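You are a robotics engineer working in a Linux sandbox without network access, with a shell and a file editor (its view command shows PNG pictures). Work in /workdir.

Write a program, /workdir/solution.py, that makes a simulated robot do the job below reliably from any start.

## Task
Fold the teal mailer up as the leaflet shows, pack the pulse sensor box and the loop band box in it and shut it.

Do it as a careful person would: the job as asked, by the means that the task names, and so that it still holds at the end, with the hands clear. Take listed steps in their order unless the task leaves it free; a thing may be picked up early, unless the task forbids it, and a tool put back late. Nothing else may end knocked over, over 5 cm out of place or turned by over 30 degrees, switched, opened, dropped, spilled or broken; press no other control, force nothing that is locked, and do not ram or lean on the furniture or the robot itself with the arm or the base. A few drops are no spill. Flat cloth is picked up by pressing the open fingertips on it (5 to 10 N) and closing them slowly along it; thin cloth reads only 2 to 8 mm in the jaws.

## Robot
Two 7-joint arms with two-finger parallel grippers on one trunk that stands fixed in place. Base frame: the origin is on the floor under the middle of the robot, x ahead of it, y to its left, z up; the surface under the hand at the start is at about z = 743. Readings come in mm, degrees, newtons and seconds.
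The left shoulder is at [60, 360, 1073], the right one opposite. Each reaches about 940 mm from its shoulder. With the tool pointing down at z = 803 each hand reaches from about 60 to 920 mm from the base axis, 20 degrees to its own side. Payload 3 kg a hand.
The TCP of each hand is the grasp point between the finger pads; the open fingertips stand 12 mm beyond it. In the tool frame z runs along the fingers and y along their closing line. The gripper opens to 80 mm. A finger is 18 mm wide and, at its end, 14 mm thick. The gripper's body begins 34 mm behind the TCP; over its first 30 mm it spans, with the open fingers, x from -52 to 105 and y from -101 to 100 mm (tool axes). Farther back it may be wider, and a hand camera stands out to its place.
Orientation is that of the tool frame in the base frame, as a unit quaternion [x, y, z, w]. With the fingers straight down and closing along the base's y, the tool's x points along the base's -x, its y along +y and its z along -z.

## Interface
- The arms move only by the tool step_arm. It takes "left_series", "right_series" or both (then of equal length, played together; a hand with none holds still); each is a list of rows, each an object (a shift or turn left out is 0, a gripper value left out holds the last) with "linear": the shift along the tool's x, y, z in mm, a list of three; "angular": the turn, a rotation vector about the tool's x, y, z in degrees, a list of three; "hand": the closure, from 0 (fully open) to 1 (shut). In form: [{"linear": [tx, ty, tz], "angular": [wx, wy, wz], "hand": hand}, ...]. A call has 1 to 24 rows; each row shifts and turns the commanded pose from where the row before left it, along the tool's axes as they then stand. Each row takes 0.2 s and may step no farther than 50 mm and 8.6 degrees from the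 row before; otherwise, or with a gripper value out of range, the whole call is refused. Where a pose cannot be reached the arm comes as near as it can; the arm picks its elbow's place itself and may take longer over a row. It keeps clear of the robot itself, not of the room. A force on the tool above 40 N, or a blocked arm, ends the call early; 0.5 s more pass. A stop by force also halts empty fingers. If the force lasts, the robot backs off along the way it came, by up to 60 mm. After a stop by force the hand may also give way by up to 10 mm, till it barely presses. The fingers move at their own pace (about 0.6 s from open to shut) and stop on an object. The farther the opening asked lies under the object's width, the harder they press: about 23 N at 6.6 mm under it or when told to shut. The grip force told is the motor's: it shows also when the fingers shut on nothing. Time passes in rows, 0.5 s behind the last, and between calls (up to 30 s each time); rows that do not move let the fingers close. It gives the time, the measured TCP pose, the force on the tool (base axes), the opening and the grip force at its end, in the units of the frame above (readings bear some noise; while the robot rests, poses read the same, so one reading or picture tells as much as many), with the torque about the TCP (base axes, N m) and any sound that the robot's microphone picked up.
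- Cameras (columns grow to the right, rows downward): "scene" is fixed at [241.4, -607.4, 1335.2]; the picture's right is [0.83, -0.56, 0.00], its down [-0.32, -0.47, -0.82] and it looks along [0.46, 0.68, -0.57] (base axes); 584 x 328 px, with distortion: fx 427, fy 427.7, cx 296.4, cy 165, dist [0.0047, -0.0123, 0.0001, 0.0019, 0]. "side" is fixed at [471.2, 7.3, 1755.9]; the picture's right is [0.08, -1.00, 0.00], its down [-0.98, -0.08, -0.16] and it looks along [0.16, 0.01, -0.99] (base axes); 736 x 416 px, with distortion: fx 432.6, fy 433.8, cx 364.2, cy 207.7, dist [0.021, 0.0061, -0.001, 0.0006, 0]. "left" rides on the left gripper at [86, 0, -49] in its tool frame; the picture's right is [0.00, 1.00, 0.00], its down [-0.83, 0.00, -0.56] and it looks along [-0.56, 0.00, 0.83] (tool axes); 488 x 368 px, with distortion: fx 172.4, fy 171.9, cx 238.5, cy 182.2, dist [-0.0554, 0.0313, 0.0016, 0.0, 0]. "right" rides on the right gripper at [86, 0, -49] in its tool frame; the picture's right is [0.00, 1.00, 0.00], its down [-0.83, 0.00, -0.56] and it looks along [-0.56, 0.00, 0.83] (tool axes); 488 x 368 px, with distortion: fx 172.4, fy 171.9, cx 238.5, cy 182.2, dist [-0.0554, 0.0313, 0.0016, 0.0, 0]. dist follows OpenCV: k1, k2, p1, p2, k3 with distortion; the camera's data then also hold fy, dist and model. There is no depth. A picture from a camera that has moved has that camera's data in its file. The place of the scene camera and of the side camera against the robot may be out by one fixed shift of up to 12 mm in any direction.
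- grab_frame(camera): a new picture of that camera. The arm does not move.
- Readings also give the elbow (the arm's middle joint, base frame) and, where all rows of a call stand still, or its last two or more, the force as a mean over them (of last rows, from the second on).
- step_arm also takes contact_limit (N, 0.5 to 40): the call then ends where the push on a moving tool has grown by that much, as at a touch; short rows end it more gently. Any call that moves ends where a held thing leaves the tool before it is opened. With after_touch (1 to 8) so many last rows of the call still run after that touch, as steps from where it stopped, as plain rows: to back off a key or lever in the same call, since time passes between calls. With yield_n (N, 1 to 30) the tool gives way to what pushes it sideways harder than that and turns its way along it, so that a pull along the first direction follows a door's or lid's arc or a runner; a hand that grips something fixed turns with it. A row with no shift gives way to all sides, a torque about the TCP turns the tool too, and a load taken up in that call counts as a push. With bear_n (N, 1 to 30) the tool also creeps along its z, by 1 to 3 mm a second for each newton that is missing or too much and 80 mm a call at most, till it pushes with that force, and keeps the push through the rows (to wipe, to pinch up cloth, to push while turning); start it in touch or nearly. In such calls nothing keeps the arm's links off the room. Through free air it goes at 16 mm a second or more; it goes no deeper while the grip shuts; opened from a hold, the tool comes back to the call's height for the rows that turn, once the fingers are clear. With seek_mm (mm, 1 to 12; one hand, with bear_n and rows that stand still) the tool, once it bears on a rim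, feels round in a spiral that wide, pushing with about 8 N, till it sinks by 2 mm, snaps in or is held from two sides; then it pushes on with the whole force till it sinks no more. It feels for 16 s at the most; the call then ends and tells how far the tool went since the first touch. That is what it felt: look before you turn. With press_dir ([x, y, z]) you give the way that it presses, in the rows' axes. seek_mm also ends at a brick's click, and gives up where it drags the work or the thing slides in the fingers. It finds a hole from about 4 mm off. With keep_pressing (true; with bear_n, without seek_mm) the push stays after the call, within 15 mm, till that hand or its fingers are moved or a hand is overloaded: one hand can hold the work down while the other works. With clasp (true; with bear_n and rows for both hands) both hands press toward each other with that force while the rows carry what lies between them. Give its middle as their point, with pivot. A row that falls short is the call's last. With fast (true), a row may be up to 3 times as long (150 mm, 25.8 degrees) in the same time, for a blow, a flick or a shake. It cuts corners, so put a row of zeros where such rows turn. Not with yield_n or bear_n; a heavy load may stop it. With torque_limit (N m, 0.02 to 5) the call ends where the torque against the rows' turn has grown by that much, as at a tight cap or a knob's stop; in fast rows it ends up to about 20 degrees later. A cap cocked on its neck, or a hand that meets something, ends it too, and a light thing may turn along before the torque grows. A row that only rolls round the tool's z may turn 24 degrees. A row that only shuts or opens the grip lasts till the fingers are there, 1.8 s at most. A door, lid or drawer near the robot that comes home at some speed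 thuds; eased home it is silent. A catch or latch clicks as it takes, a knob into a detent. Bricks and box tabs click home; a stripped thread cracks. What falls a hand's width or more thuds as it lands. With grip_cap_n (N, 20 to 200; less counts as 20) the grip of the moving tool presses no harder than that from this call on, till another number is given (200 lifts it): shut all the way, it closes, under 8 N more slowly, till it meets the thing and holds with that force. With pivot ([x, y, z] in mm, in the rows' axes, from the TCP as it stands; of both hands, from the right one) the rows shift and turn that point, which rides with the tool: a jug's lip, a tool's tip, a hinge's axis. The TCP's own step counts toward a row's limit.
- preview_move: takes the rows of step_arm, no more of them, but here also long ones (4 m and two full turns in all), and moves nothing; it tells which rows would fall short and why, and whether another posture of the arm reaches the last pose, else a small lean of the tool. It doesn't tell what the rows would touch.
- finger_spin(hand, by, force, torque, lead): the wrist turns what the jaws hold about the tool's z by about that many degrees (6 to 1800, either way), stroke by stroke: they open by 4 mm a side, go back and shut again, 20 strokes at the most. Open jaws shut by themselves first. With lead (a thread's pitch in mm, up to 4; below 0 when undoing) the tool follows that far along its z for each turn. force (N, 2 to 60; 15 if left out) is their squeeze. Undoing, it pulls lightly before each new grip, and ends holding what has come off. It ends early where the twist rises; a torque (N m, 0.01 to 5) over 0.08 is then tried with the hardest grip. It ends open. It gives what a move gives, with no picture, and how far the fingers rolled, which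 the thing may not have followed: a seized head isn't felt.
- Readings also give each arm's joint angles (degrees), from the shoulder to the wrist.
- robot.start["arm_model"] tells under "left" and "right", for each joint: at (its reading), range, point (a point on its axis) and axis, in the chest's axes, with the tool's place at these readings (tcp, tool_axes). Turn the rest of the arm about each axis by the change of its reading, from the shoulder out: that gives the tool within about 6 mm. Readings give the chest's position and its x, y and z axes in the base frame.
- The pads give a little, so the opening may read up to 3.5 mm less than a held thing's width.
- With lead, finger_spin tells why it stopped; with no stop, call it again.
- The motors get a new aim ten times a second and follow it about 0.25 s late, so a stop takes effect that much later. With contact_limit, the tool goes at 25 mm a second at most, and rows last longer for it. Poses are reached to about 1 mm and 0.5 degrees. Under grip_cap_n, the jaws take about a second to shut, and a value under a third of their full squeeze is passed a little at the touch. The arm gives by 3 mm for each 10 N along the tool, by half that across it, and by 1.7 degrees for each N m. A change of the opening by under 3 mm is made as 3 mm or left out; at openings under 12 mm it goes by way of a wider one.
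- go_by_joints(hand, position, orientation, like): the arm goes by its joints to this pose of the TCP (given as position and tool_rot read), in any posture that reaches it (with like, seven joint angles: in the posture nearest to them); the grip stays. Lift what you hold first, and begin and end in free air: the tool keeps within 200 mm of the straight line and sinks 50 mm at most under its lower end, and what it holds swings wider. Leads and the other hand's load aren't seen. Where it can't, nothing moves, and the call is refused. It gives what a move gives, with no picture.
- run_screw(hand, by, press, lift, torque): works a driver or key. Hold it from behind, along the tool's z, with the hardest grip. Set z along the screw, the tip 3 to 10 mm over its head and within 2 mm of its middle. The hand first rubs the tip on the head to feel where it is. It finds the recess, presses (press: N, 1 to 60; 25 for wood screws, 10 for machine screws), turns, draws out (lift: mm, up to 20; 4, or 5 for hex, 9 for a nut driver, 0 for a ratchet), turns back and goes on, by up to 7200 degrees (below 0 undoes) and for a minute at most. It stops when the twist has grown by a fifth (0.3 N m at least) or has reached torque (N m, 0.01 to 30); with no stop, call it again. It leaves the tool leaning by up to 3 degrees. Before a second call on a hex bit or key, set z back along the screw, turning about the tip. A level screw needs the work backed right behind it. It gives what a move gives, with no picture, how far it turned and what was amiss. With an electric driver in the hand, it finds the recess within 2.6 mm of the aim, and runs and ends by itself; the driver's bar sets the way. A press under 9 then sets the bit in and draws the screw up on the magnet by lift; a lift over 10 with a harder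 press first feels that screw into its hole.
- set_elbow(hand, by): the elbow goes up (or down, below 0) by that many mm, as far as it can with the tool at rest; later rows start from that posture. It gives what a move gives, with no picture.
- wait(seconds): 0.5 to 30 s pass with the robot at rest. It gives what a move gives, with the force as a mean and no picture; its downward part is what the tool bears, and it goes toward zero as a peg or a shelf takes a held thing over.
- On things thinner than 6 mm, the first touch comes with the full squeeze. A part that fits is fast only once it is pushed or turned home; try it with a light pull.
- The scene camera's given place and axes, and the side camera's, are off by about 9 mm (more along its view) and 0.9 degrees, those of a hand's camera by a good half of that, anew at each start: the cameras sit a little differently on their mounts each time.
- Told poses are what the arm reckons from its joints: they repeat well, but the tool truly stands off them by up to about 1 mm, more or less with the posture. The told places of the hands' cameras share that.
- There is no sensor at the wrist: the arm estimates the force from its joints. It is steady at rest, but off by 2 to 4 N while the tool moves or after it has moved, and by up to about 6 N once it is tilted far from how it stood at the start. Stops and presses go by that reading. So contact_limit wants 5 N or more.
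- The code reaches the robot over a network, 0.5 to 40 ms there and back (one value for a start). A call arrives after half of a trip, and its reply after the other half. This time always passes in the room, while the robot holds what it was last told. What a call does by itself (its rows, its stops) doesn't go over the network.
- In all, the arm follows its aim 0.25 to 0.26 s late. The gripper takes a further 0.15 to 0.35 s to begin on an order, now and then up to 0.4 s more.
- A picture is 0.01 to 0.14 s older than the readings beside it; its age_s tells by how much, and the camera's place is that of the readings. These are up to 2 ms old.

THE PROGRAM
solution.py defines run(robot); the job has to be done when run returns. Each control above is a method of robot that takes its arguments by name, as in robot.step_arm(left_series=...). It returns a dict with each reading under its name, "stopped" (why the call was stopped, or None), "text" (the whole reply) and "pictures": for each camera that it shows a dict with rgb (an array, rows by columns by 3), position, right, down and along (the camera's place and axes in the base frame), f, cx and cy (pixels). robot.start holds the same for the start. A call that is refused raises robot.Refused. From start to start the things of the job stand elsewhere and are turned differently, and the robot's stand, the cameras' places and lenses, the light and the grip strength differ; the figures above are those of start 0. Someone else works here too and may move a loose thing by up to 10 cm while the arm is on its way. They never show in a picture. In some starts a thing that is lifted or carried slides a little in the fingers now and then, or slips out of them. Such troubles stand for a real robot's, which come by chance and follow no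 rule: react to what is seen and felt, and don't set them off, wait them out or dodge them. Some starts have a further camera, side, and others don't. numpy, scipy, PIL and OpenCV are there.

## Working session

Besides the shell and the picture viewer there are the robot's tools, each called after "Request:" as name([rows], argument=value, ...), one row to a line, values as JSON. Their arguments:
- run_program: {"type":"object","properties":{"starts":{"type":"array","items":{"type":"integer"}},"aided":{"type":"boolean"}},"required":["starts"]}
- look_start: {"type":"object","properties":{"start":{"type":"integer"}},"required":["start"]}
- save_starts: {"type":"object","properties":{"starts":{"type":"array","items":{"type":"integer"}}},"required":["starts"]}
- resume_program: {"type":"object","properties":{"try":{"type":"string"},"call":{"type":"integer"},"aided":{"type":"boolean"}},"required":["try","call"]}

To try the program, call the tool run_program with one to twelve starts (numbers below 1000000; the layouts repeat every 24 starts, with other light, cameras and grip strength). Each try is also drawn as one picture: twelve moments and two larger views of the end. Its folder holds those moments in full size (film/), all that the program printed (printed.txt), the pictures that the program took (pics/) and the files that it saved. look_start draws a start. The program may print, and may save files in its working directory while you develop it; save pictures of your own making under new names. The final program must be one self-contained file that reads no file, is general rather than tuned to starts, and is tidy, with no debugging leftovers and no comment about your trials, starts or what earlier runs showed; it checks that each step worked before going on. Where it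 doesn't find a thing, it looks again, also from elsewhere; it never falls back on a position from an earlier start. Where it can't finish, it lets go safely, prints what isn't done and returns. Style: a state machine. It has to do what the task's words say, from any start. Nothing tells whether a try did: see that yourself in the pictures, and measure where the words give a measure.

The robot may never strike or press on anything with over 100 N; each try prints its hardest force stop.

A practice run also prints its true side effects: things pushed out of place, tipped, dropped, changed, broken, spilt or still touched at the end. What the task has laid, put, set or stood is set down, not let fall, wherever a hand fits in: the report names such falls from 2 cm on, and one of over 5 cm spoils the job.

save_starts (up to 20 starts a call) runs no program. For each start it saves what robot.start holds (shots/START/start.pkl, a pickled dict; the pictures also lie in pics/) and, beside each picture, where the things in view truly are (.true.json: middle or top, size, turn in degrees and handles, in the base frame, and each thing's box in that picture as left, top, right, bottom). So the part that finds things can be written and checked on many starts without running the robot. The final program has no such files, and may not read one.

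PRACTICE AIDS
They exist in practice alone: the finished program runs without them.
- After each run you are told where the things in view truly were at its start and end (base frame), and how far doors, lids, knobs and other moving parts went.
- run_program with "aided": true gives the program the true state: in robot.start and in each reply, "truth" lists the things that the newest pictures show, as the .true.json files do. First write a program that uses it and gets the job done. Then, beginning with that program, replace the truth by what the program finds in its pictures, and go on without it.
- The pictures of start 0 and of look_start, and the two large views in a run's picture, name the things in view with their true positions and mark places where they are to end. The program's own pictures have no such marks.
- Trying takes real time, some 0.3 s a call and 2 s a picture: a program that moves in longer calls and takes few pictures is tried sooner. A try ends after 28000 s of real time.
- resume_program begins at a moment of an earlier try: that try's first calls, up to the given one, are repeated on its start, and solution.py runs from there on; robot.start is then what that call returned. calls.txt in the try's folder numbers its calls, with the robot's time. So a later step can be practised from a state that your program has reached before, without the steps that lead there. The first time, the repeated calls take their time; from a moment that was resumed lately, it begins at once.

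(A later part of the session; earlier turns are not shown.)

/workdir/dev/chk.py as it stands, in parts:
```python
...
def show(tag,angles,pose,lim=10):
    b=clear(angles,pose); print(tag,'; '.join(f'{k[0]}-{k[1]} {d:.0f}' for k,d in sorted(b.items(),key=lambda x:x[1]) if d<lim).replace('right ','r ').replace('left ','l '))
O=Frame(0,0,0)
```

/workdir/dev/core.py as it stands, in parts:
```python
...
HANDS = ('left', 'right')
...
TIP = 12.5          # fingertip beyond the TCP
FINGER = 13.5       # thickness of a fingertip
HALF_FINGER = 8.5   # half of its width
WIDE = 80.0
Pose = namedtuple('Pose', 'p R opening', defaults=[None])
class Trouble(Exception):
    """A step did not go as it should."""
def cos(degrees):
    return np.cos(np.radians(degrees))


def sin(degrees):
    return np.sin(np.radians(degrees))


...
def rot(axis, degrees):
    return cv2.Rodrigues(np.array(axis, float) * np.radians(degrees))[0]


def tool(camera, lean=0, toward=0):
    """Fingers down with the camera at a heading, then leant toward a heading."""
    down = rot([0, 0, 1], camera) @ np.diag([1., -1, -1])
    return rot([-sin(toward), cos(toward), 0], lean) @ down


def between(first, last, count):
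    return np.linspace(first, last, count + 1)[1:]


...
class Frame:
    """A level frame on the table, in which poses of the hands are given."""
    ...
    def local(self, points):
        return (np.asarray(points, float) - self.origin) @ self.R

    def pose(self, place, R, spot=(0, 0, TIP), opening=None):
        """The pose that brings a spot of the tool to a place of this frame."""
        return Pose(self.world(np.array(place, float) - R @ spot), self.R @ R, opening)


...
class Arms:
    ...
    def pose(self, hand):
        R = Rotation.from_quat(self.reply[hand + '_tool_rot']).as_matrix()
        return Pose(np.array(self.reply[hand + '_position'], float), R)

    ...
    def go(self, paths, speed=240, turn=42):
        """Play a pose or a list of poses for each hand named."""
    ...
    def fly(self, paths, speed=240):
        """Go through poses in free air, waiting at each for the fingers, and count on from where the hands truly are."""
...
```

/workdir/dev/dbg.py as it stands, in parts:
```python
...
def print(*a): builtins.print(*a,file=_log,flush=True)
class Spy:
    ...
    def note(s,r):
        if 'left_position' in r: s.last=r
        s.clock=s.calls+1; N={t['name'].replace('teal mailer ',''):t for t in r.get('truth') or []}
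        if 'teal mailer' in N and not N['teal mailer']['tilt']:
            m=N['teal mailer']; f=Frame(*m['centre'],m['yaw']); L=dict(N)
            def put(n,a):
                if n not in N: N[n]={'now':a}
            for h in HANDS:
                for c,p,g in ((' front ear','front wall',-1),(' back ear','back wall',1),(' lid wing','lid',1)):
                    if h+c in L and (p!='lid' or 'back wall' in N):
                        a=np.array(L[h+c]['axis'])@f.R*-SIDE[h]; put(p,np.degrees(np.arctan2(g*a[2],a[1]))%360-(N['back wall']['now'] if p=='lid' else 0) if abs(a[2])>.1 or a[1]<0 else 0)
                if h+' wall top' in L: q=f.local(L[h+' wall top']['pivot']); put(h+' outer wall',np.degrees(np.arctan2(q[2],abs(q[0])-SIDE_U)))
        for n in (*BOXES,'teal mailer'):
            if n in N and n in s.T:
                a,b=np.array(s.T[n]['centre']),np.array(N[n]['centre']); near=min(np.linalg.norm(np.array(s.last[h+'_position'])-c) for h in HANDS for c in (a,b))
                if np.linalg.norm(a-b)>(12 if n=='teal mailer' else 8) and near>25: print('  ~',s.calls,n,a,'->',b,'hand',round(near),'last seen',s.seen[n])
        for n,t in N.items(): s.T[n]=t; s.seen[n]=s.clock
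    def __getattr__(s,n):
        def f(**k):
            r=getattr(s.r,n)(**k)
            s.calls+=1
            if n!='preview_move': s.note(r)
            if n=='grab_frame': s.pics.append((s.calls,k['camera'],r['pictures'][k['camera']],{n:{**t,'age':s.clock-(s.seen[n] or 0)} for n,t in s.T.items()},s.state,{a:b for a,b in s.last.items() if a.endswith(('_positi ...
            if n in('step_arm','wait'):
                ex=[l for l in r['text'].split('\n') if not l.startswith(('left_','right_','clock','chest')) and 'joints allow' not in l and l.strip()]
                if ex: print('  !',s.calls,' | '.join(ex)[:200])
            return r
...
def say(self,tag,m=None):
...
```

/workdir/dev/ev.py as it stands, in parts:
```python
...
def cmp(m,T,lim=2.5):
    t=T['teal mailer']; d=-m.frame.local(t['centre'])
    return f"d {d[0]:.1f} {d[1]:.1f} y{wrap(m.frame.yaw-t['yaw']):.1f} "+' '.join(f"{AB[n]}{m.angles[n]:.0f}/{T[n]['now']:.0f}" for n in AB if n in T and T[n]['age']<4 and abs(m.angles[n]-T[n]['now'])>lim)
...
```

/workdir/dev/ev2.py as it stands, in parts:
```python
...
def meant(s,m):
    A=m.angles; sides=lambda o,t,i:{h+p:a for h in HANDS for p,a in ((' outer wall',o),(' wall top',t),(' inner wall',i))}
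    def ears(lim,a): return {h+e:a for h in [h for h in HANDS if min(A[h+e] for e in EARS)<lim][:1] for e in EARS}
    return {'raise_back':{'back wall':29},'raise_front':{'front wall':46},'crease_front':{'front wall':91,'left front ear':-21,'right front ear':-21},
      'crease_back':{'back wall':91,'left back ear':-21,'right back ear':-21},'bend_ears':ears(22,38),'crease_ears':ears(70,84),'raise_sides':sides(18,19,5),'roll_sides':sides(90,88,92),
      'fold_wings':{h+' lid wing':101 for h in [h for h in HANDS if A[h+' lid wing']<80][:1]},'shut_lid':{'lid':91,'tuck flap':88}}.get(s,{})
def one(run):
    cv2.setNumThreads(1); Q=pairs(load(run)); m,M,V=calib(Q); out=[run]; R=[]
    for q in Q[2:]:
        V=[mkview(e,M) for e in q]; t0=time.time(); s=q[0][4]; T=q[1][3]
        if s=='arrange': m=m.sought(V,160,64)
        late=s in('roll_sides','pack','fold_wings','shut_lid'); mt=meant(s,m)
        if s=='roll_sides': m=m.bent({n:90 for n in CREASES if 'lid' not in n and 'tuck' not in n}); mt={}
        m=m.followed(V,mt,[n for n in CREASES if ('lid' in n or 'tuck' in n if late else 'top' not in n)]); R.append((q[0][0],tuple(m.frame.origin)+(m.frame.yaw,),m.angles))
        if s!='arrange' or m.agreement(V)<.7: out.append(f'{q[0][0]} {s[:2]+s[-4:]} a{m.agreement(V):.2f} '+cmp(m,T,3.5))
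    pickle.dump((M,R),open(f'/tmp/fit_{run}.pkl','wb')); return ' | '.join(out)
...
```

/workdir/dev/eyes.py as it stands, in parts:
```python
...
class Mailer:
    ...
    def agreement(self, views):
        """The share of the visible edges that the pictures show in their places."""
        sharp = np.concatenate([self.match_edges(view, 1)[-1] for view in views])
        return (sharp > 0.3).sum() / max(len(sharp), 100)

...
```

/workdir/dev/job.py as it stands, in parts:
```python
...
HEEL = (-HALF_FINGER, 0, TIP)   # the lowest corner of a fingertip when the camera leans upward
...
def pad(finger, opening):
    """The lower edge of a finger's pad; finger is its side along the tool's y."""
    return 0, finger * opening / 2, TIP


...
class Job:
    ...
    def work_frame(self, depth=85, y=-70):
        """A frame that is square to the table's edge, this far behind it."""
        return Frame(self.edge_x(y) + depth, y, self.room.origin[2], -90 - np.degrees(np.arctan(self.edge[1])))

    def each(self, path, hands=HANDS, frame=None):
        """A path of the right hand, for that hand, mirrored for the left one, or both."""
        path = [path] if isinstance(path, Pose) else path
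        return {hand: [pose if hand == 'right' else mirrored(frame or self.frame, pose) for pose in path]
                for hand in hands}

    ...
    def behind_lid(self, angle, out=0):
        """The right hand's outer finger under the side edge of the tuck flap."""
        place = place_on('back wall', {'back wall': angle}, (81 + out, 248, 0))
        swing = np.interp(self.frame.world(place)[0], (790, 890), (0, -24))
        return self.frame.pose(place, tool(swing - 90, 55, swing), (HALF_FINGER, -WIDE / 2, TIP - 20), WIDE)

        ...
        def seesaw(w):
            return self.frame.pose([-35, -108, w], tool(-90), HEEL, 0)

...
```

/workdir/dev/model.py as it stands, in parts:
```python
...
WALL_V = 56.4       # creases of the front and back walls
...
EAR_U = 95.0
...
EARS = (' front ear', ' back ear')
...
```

```bash
cd /workdir; cat > dev/sumlog <<'E'
#!/usr/bin/env python3
"""compact summary of the newest run (or the one named)"""
import sys,glob,re,itertools,numpy as np
n=sys.argv[1] if sys.argv[1:] else sorted(glob.glob('/workdir/runs/*'))[-1].split('/')[-1][:3]
N=dict(survey=1,raise_back=2,raise_front=2,crease_front=2,crease_back=2,bend_ears=3,crease_ears=3,raise_sides=3,roll_sides=2,pack=3,fold_wings=3,shut_lid=2)
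for d in sorted(glob.glob(f'/workdir/runs/{n}_*')):
    L=open(d+'/log.txt').read().split('\n'); S=[l.split()[2] for l in L if ' == ' in l]
    E=np.array([[float(x) for x in m.groups()] for l in L if (m:=re.search(r'see (\S+) .*err (\S+) (\S+) y(\S+)',l))]); A=[float(m[1]) for l in L if (m:=re.search(r'see (\S+) ',l))]
    print('#',d.split('/')[-1],*[f'{s}x{k}' for s,g in itertools.groupby(S) if (k:=len(list(g)))!=N.get(s)],f'| agree>={min(A or [0])}',f'err {E[:,1:3].mean(0).round(1)} max {abs(E[:,1:]).max(0)}' if len(E) else '')
    for l in [l for l in L if re.search(r'Trouble|TROUBLE|CRASH|Error|Not done|is folded|^  in |! \d+ (?!heard: click)',l)][:9]: print('  ',l[:170])
E
chmod +x dev/sumlog; dev/sumlog
```

```text
# 065_start0 clear_spacex2 arrangex3 raise_backx3 arrangex2 bend_earsx4 packx5 | agree>=0.51 err [-0.3 -1.3] max [1.5 4.1 0.5]
     ! 274 stopped in row 24 (right hand): the held thing left the tool; the commanded pose is now the measured one
     ! 286 stopped in row 1 (left hand): the held thing left the tool; the commanded pose is now the measured one
     ! 314 stopped in row 5 (left hand): the held thing left the tool; the commanded pose is now the measured one
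   315 =TROUBLE | F89 B89 lf90 lb90 lo90 lt89 li91 rf90? rb90? ro90 rt89 ri90
     in pack:raise Trouble(f'the {name} is not in the hand') [ 96.  54. -62. 111.  61.  56.   3.] [ 22.   4. -38. 160.  89.  77.  18.]
   Trouble with packing the boxes: the pulse sensor box is not in the hand
   The mailer is folded, packed and shut.
# 065_start26 clear_spacex3 arrangex4 | agree>=0.69 err [-0.2  0.6] max [2.  1.3 0.7]
     ! 238 stopped in row 24 (right hand): the held thing left the tool; the commanded pose is now the measured one
   The mailer is folded, packed and shut.
# 065_start28 clear_spacex3 arrangex3 fold_wingsx7 | agree>=0.6 err [-0.1 -1. ] max [1.4 1.9 0.6]
     ! 226 stopped in row 24 (right hand): the held thing left the tool; the commanded pose is now the measured one
     ! 227 stopped in row 1 (right hand): the held thing left the tool; the commanded pose is now the measured one
     ! 308 the right forearm leant on something, up to 22 N | stops so far: 1 | stopped in row 11 (right hand): the arm was blocked (forearm on something outside); the comma
   308 =TROUBLE | F89 B91 lf90 lb90 lo90 lt89 li90 lw103 rf90 rb90 ro90 rt88 ri92
     in fold_wings:self.look() > look:self.views = self.look_across(v, w) [ 78.  16. -72. 155. 103.  82.  21.] [ 60. -31. -83. 168.  74.  44.  18.]
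   Trouble with folding the lid's wings: a move ended early: stopped in row 11 (right hand): the arm was blocked (forearm on something outside); the commanded pose is now th
     ! 309 the right forearm leant on something, up to 12 N | stops so far: 1
     ! 310 the right forearm leant on something, up to 33 N | stops so far: 2 | stopped in row 2 (right hand): the arm was blocked (forearm on something outside); the comman
     ! 311 the right forearm leant on something, up to 13 N | stops so far: 2
# 065_start44 clear_spacex2 arrangex6 raise_backx3 packx4 | agree>=0.7 err [-0.3  0.1] max [1.2 1.7 0.6]
     ! 92 stops so far: 1, the hardest at 40 N | stopped in row 4 (left hand): the force on the tool passed its limit at 40 N (the readings are from after the stop); the com
   92 =TROUBLE | moved 1,-3,2 y-0 t1 | B13 L8
     in raise_back:self.go({'right': [self.behind_lid(a) for a in between(12, 8 [ 36.  45.   2. 102.  -2.  33.  34.] [ -4.  60.  18.  71.  53.  51. -24.]
   Trouble with raising the back wall: a move ended early: stopped in row 4 (left hand): the force on the tool passed its limit at 40 N (the readings are from after the stop
     ! 93 stops so far: 1, the hardest at 40 N
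     ! 94 stops so far: 1, the hardest at 40 N
     ! 95 stops so far: 1, the hardest at 40 N
     ! 96 stops so far: 1, the hardest at 40 N
     ! 97 stops so far: 1, the hardest at 40 N
```

```bash
cd /workdir && mkdir -p bak && cp -r dev bak/dev_065 && sed -i "s/l.startswith(('left_','right_','clock','chest'))/l.startswith(('left_','right_','clock','chest','stops so'))/" dev/dbg.py && sed -i 's/(?!heard: click)/(?!heard: click|stopped in row .*left the tool)/' dev/sumlog; F='stops so far: [0-9]+(, the hardest at 40 N)?$|~'; sed -n '/== raise_back/,/== raise_front/p' runs/065_start0/log.txt | grep -vE "$F" | cut -c1-130; sed -n '/== bend_ears/,/== crease_ears/p' runs/065_start0/log.txt | cut -c1-130;  echo; sed -n '/== raise_back/,/TROUBLE/p' runs/065_start44/log.txt | grep -vE "$F" | head -5 | cut -c1-130; grep -h -E 'on box|^[0-9]+ pressed [lr]' runs/065*/log.txt | cut -d'|' -f1 | tr '\n' ';'; grep -m1 -o '"position[^]]*]' runs/065_start28/pics/*scene*.json | head -1; ls runs/065_start28 runs/065_start28/pics | head -8
```

```text
51 == raise_back t=81 | moved -0,2,1 y0 t0 | 
54 tilted llag 0.6,0.7,2.6 | moved -0,-3,28 y0 t15 | F-5
59 held llag 0.3,0.6,5.1 | moved -5,0,1 y3 t0 | F1
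60 up | moved -5,0,1 y3 t0 | 
62 == raise_back t=110 rlag -1.4,0.3,-1.1 | moved -5,0,1 y3 t0 | 
67 see 0.78 at [529.6 -63.4 742.5] -85.1 err -0.8 -1.4 y-0.1  : B-1 L1
70 tilted llag -0.1,-0.2,1.6 | moved 0,-3,26 y0 t15 | F-4
75 held llag 0.5,0.3,5.2 | moved -3,2,1 y3 t0 | F1
76 up rlag -1.3,-0.3,-0.9 | moved -3,2,1 y3 t0 | 
78 == raise_back t=146 rlag 0.1,-0.0,-1.1 | moved -3,2,1 y3 t0 | 
83 see 0.78 at [528.5 -59.5 742.5] -81.9 err -0.9 -2.4 y0.1  : B0 L-0
83 == arrange t=152 | moved 1,2,1 y-0 t0 | 
86 pressed llag 0.5,0.5,3.9 rlag -0.2,-0.2,3.4 | moved 1,2,1 y-0 t0 | 
88 == arrange t=162 llag -0.2,0.2,-1.0 rlag -0.8,-0.9,0.1 | moved -0,4,1 y2 t0 | 
93 see 0.77 at [526.6 -69.2 742.5] -88.4 err -0.8 -2.4 y-0.4  :
93 == raise_back t=168 | moved 1,2,1 y0 t0 | 
96 tilted llag 0.5,0.1,1.7 | moved 1,-3,24 y0 t14 | F-4
101 held llag 1.1,-0.1,5.4 | moved -4,1,1 y2 t0 | F1 B6 L4
102 up | moved -4,2,1 y3 t0 | B75 L10
104 == raise_back t=196 llag -0.3,-0.2,-1.2 | moved -4,2,1 y3 t0 | B30
109 see 0.73 at [526.3 -64.4 742.5] -85.2 err -0.7 -1.6 y-0.2  : B30 L2
109 == raise_front t=202 llag -1.1,-0.1,-0.1 | moved 1,2,1 y0 t0 | B30
159 == bend_ears t=373 | F88 B92 lf-24 lb-26 rf-24 rb-26?
163 closed rlag -0.6,1.0,5.0 | moved 0,3,1 y-0 t0 | B88 lf0
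165 free | moved 0,3,1 y-0 t0 | lf39
166 closed | moved 6,2,1 y-2 t0 | lb3
168 free llag 3.2,-1.7,-0.9 rlag 0.2,2.1,5.2 | moved 12,-1,1 y-5 t0 | F76 B83 lf36 lb32
170 == bend_ears t=399 rlag 0.7,0.5,-1.3 | moved 12,-1,1 y-5 t0 | F77 B83 lf36 lb32 rf-24 rb-26?
175 see 0.61 at [536.4 -74.3 742.5] -87.7 err -0.7 -0.6 y0.3 F86/77 lf23/36 : B84 lf23 lb35 rb-28
179 closed llag -0.4,1.8,5.3 | moved -8,5,1 y-1 t0 | F83 rf-3
181 free llag 0.7,0.3,5.1 rlag -3.2,0.6,-0.2 | moved -18,3,1 y-4 t0 | F78 rf29
182 closed | moved -18,3,1 y-4 t0 | 
184 free rlag -0.1,-0.2,1.0 | moved -18,3,1 y-4 t0 | 
186 == bend_ears t=432 | moved -18,3,1 y-4 t0 | F78 B83 lf36 lb32? rf29 rb-26
191 see 0.65 at [537.6 -55.9 742.5] -91.6 err -0.1 -1.4 y0.4 F85/78 lf23/36 rf20/29 : rf20 rb-29
195 closed llag 0.3,1.3,5.5 | moved 0,2,1 y-0 t0 | rf24
197 free | moved 0,2,1 y-0 t0 | F84 rf39
198 closed | moved -1,1,1 y-0 t0 | B87 rb9
200 free | moved -1,1,1 y-0 t0 | rb38
202 == bend_ears t=465 llag -1.0,1.0,-1.1 | moved -2,1,1 y-0 t0 | F84 B87 lf36 lb32? rf39 rb38
207 see 0.74 at [537.8 -54.6 742.5] -91.5 err 0.6 -1.2 y0.5 lf23/36 : B87 rf38 rb40
207 == crease_ears t=472 | moved -1,1,1 y-1 t0 | F84 B87 lf36 lb32 rf39 rb38

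83 == raise_back t=150 | 
86 tilted llag 0.0,0.1,1.8 | moved 1,-4,23 y-0 t14 | F-3
91 held llag 0.2,-0.0,5.0 | moved 0,-2,-0 y1 t0 | F1 B8 L6
  ! 92 stops so far: 1, the hardest at 40 N | stopped in row 4 (left hand): the force on the tool passed its limit at 40 N (the re
92 =TROUBLE | moved 1,-3,2 y-0 t1 | B13 L8
21 on box rlag -0.2,0.2,2.4 ;33 pressed llag -0.6,-0.1,3.8 rlag -0.2,-0.1,3.4 ;44 pressed llag 0.3,-0.5,3.9 rlag 0.5,-0.5,3.6 ;86 pressed llag 0.5,0.5,3.9 rlag -0.2,-0.2,3.4 ;337 on box llag 0.3,-0.4,3.3 rlag 0.4,0.1,1.4 ;21 on box llag -0.1,0.1,1.0 ;31 on box rlag 0.5,0.6,2.4 ;44 pressed llag -0.3,0.3,2.2 rlag 0.5,0.2,3.5 ;56 pressed llag 0.1,-0.7,2.2 rlag 0.2,0.2,3.7 ;66 pressed llag -0.1,-0.1,2.2 rlag 0.3,0.2,3.4 ;21 on box llag -0.3,0.6,1.4 ;31 on box rlag -0.4,-0.5,2.0 ;43 pressed llag 0.4,0.5,2.4 rlag -0.3,-0.3,3.1 ;54 pressed llag 0.2,0.1,2.4 rlag 0.3,-0.0,3.3 ;21 on box rlag -0.2,-0.7,2.6 ;33 pressed llag 0.3,0.3,3.7 rlag -0.4,0.1,3.3 ;44 pressed llag -0.1,0.1,3.6 rlag 0.5,0.7,3.2 ;55 pressed llag -0.3,-0.1,3.7 rlag 0.1,-0.4,3.3 ;66 pressed llag 0.5,-0.1,3.6 rlag -0.0,-0.1,3.1 ;76 pressed llag -0.0,0.6,3.6 rlag 0.0,0.5,3.3 ;"position": [970.0, -473.8, 1561.5]
runs/065_start28:
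calls.txt
film
film.png
log.txt
mem_arrange.pkl
mem_arrange2.pkl
mem_arrange3.pkl
```

View /workdir/runs/065_start28/film.png

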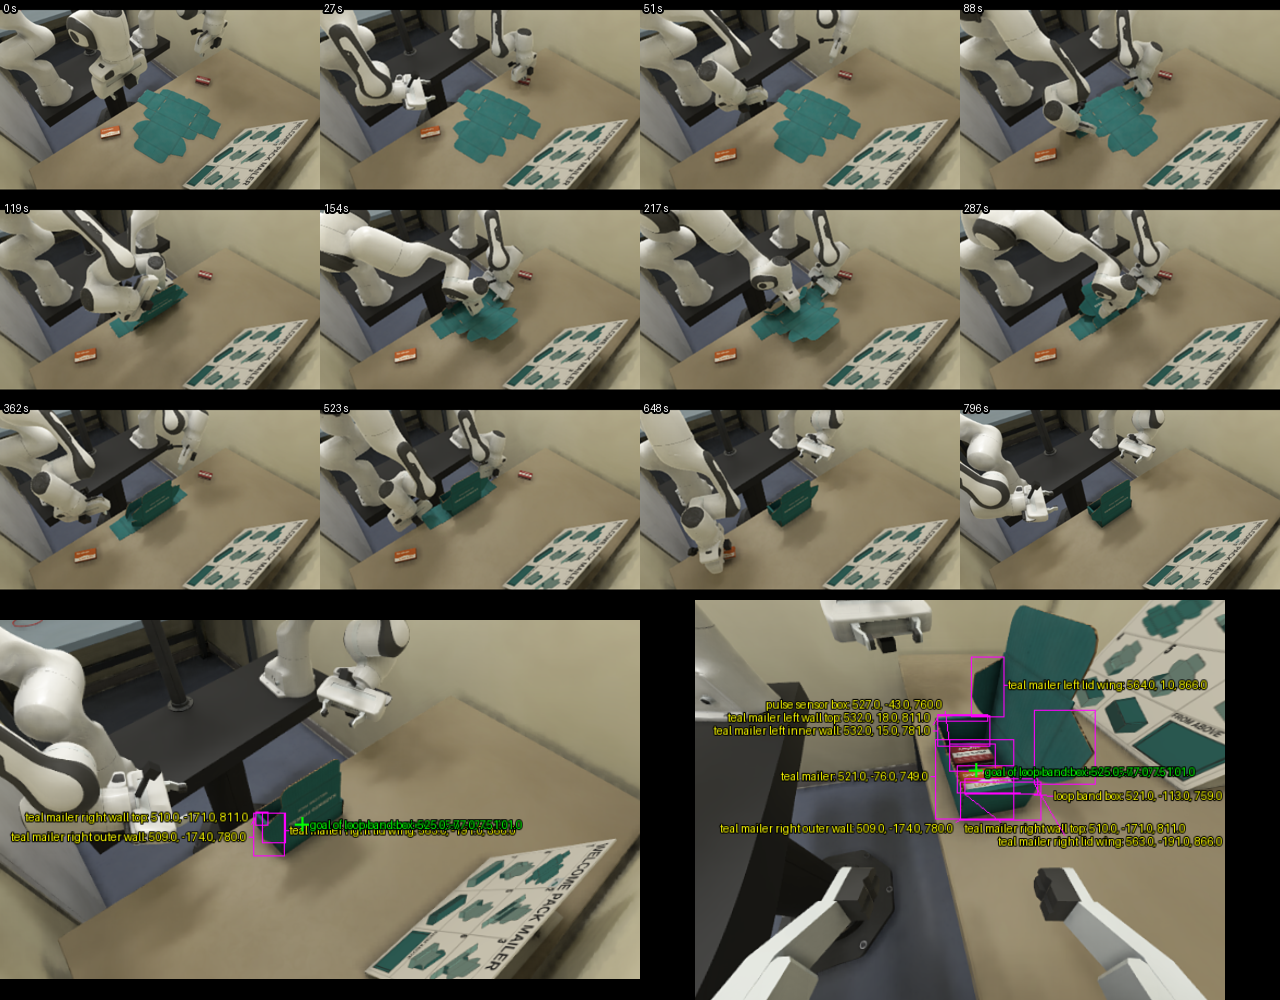

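```bash
cd /workdir && dev/rep job.py <<'E'
        def sweep(end, angle, out=0, opening=18):
            place = [EAR_U + 40 * cos(angle) + out, end * (WALL_V - 40 * sin(angle) + 1.5 * cos(angle)), 37]
            return self.frame.pose(place, tool(180, 62, 0), (HALF_FINGER, end * opening / 2, TIP), opening)
=====
        def poke(end, u, v):
            return self.frame.pose([u, end * v, 42], tool(180, 68, 0), (HALF_FINGER, -end * FINGER, TIP), 0)
#####
            self.fly(self.each([sweep(end, -45, 55, WIDE), sweep(end, -45, 8, WIDE), sweep(end, 5)], worker))
            self.say('closed')
            self.go(self.each([sweep(end, a) for a in between(5, 80, 4)], worker), speed=35)
            self.go(self.each(sweep(end, 70, 60), worker), speed=100)
=====
            self.fly(self.each([poke(end, 175, 102), poke(end, 129, 102)], worker))
            self.say('beside')
            self.go(self.each([poke(end, EAR_U + 38 * cos(a), WALL_V - 38 * sin(a)) for a in range(0, 81, 20)], worker), speed=35)
            self.go(self.each(poke(end, 175, 22), worker), speed=100)
#####
        self.meant = {worker[0] + ear: 38 for ear in EARS}
=====
        self.meant = {'front wall': 85, **{worker[0] + ear: 38 for ear in EARS}}
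#####
        self.meant = {worker[0] + ear: 85 for ear in EARS}
=====
        self.meant = {'front wall': 91, **{worker[0] + ear: 85 for ear in EARS}}
#####
        self.fly({'left': [seesaw(60), seesaw(8)], 'right': [self.behind_lid(30, 28), self.behind_lid(12, 28)]})
        self.go({'left': seesaw(-5)}, speed=4)
        self.say('tilted')
        self.go({'right': self.behind_lid(12)}, speed=40)
=====
        self.fly({'left': [seesaw(60), seesaw(8)], 'right': [scoop(30, 32), scoop(12, 32)]})
        self.go({'left': seesaw(-4.5)}, speed=4)
        self.say('tilted')
        self.go({'right': [scoop(12, swing) for swing in between(32, 0, 4)]}, turn=25)
#####
            return self.frame.pose([-35, -108, w], tool(-90), HEEL, 0)
=====
            return self.frame.pose([-35, -108, w], tool(-90), HEEL, 0)

        def scoop(angle, swing):
            """The lower finger swung out about the upper one, which the tuck flap rises against."""
            p, R, _ = self.behind_lid(angle)
            swung = R @ rot([1, 0, 0], swing)
            return Pose(p + (R - swung) @ pad(1, WIDE), swung, WIDE)
#####
        self.go({'right': [self.behind_lid(a) for a in between(12, 80, 7)]}, speed=100)
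=====
        self.go({'right': self.behind_lid(30)}, speed=40)
        self.go({'right': [self.behind_lid(a) for a in between(30, 80, 5)]}, speed=100)
#####
    def stand_by(self, hands=HANDS):
        self.fly(self.beside([260, -40, 130], tool(-120, 20, 0), hands))
#####
    def stand_by(self, hands=HANDS):
=====
    def beside(self, place, R, hands=HANDS):
        """Open hands at either side of the work place."""
        frame = Frame(*self.work_frame(y=np.clip(self.frame.origin[1], -170, 30)).origin, -90)
        return self.each(frame.pose(place, R, opening=WIDE), hands, frame)

    def stand_by(self, hands=HANDS):
#####
        frame = self.work_frame(y=np.clip(self.frame.origin[1], -170, 30))
        self.fly(self.each(frame.pose([215, v, w], tool(162, 75, -18)), frame=frame))
=====
        self.fly(self.beside([215, v, w], tool(176, 72, -4)))
#####
                self.fly(self.each(self.work_frame().pose([260, -40, 260], tool(-90)), frame=self.work_frame()))
=====
                self.fly(self.beside([260, -40, 260], tool(-90)))
E
dev/rep core.py <<'E'
            # Card that slides out from between the fingers ends the call, but is no reason to stop.
            slid = re.search(r'row (\d+).*left the tool', fault)
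            if not slid:
                raise Trouble(f'a move ended early: {fault}')
            rows = [{**wanted, **row} for row in rows[min(int(slid[1]), len(rows)) - 1:]]
=====
            # Card that slides out of the fingers, or jolts a hand that holds still, is no reason to stop.
            stop = re.search(r'row (\d+) \((\w+) hand\)', fault)
            jolts += 'left the tool' not in fault
            if not stop or jolts > 2 or ('left the tool' not in fault and stop[2] in paths):
                raise Trouble(f'a move ended early: {fault}')
            rows = [{**wanted, **row} for row in rows[min(int(stop[1]), len(rows)) - 1:]]
#####
                          for hand, path in paths.items()}, speed, turn)
        while rows:
=====
                          for hand, path in paths.items()}, speed, turn)
        jolts = 0
        while rows:
E
python3 - <<'E'
s=open('/workdir/dev/dbg.py').read()
s=s.replace("        if 'left_position' in r: s.last=r\n","""        if 'left_position' in r:
            s.last=r
            for h in HANDS:
                if r[h+'_joint angles'][3]>160 or r[h+'_elbow'][2]<1100: print('  tight',s.calls,h,np.round(r[h+'_joint angles']),r[h+'_elbow'])
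""")
open('/workdir/dev/dbg.py','w').write(s)
s=open('/workdir/dev/ev2.py').read()
s=s.replace("'bend_ears':ears(22,38),'crease_ears':ears(70,84)","'bend_ears':{'front wall':85,**ears(22,38)},'crease_ears':{'front wall':91,**ears(70,84)}")
s=s.replace("if s!='arrange' or m.agreement(V)<.7: out","if '/' in cmp(m,T,4.5) or m.agreement(V)<.6 or abs(m.frame.local(T['teal mailer']['centre'])[:2]).max()>2.4: out").replace("cmp(m,T,3.5)","cmp(m,T,4.5)")
open('/workdir/dev/ev2.py','w').write(s)
E
cat > /tmp/c.py <<'E'
exec(open('/workdir/dev/chk.py').read())
def poke(end,u,v): return O.pose([u, end * v, 42], tool(180, 68, 0), (HALF_FINGER, -end * FINGER, TIP), 0)
for a in (-90,0,20,40,60,80):
    A={'front wall':89,'back wall':89,'right back ear':max(a,-20),'right front ear':39}
    show(a,A,poke(1,*((129,102) if a<0 else (95+38*cos(a),56.4-38*sin(a)))),14)
E
python3 /tmp/c.py; export OMP_NUM_THREADS=1 OPENBLAS_NUM_THREADS=1; python3 dev/ev2.py 065_start0 065_start26 065_start28 065_start44 064_start36 063_start0 063_start6 064_start44; grep -h ' see ' runs/065_start0/log.txt | tail -4
```

```text
-90 body-table 7
0 finger-r back ear -2; block-r inner wall 6; body-table 7
20 finger-r back ear -0; block-r inner wall 6; body-table 7
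40 finger-r back ear 1; block-r inner wall 6; body-table 7; cam-r lid wing 10
60 finger-r back ear 1; block-r inner wall 6; body-table 7; cam-r lid wing 8
80 finger-r back ear 1; block-r inner wall 6; body-table 7; block-r wall top 12; cam-r lid wing 12; finger-back wall 13
065_start0 | 139 crront a0.75 d -0.6 -1.6 y-0.3 lf-15/-24 | 158 crback a0.82 d -0.3 -0.5 y0.2 lf-16/-24 | 174 beears a0.66 d -0.9 -0.6 y0.2 lb39/32 | 403 foings a0.66 d -0.2 -2.3 y0.2 lw107/103 | 437 sh_lid a0.56 d -0.4 -4.2 y0.1 
065_start26 | 206 crears a0.75 d -0.2 0.7 y0.3 lf82/86 | 218 raides a0.70 d 0.8 0.5 y0.2 lf81/86 | 231 raides a0.77 d -0.0 -0.1 y0.1 lf81/86
065_start28 | 194 crears a0.76 d -1.0 -0.3 y-0.2 lf82/87 | 206 raides a0.70 d -0.7 -1.0 y0.2 lf82/87 | 219 raides a0.76 d -0.6 -1.2 y0.1 lf81/87
065_start44
064_start36 | 232 raides a0.67 d 0.2 0.4 y0.5 lf80/84 | 354 sh_lid a0.60 d -0.6 -0.6 y-0.2 
063_start0 | 95 crront a0.73 d 0.0 -0.9 y-0.4 lf-12/-23 rf-17/-23 | 114 crback a0.81 d -0.4 -0.4 y0.4 lf-13/-23 | 194 raides a0.70 d 0.0 -1.6 y0.3 rt6/-0 | 239 roides a0.59 d -0.2 -0.1 y-0.3  | 329 sh_lid a0.58 d -0.8 -2.2 y0.2 
063_start6 | 110 crront a0.79 d 0.4 -0.1 y0.3 lf-18/-23
064_start44 | 297 roides a0.69 d 0.3 -0.1 y0.1 rt90/84 ri90/95
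388 see 0.75 at [532.9 -53.5 742.5] -89.7 err -0.5 -1.1 y0.3  :
404 see 0.68 at [533.7 -53.9 742.5] -89.7 err -0.1 -2.3 y0.3  : lw103
420 see 0.67 at [535.2 -54.2 742.5] -89.7 err 0.2 -1.8 y0.3  : rw104
438 see 0.51 at [532.9 -53.8 742.5] -89.8 err -0.2 -4.1 y0.2  : L93 T88
```

```bash
cd /workdir && wc -l dev/*.py && cat dev/mk
```

```text
    12 dev/cam.py
    26 dev/chk.py
   197 dev/core.py
     7 dev/data.py
    89 dev/dbg.py
    58 dev/dry.py
    29 dev/e1.py
    48 dev/e2.py
    15 dev/e3.py
    22 dev/ev.py
    20 dev/ev2.py
    12 dev/evb.py
   281 dev/eyes.py
    43 dev/eyes_v1.py
    20 dev/geo.py
    17 dev/handv.py
   719 dev/job.py
   477 dev/job_v1.py
   540 dev/job_v2.py
    15 dev/m.py
    70 dev/model.py
    12 dev/mont.py
    13 dev/o2.py
    19 dev/ortho.py
     9 dev/ov.py
    11 dev/sum.py
    14 dev/tops.py
    14 dev/tops2.py
    10 dev/trace.py
    10 dev/tri.py
     4 dev/up.py
    15 dev/x1.py
    13 dev/x2.py
     9 dev/x3.py
    66 dev/xlib.py
  2936 total
#!/usr/bin/env python3
"""mk [exp.py] [RUN STATE] [stop=STATE] [truth=0]: build solution.py with the dev harness"""
import sys,pickle,base64
a=sys.argv[1:]; opt=dict(x.split('=') for x in a if '=' in x); a=[x for x in a if '=' not in x]
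exp=[x for x in a if x.endswith('.py')]; a=[x for x in a if x not in exp]
R=lambda f:open('/workdir/dev/'+f).read()
src=R('core.py')+R('model.py')+R('eyes.py')+R('job.py')
if a!=['final']:
    mem=None
    if a:
        raw=open(f'/workdir/runs/{a[0]}/mem_{a[1]}.pkl','rb').read(); mem=base64.b64encode(raw); print('resume',a[0],'call',pickle.loads(raw)['calls'])
    src+=f'\nMEM={mem!r}\nOPT={opt!r}\n'+R('dbg.py')+''.join(map(R,exp))
compile(src,'s','exec'); open('/workdir/solution.py','w').write(src)
```

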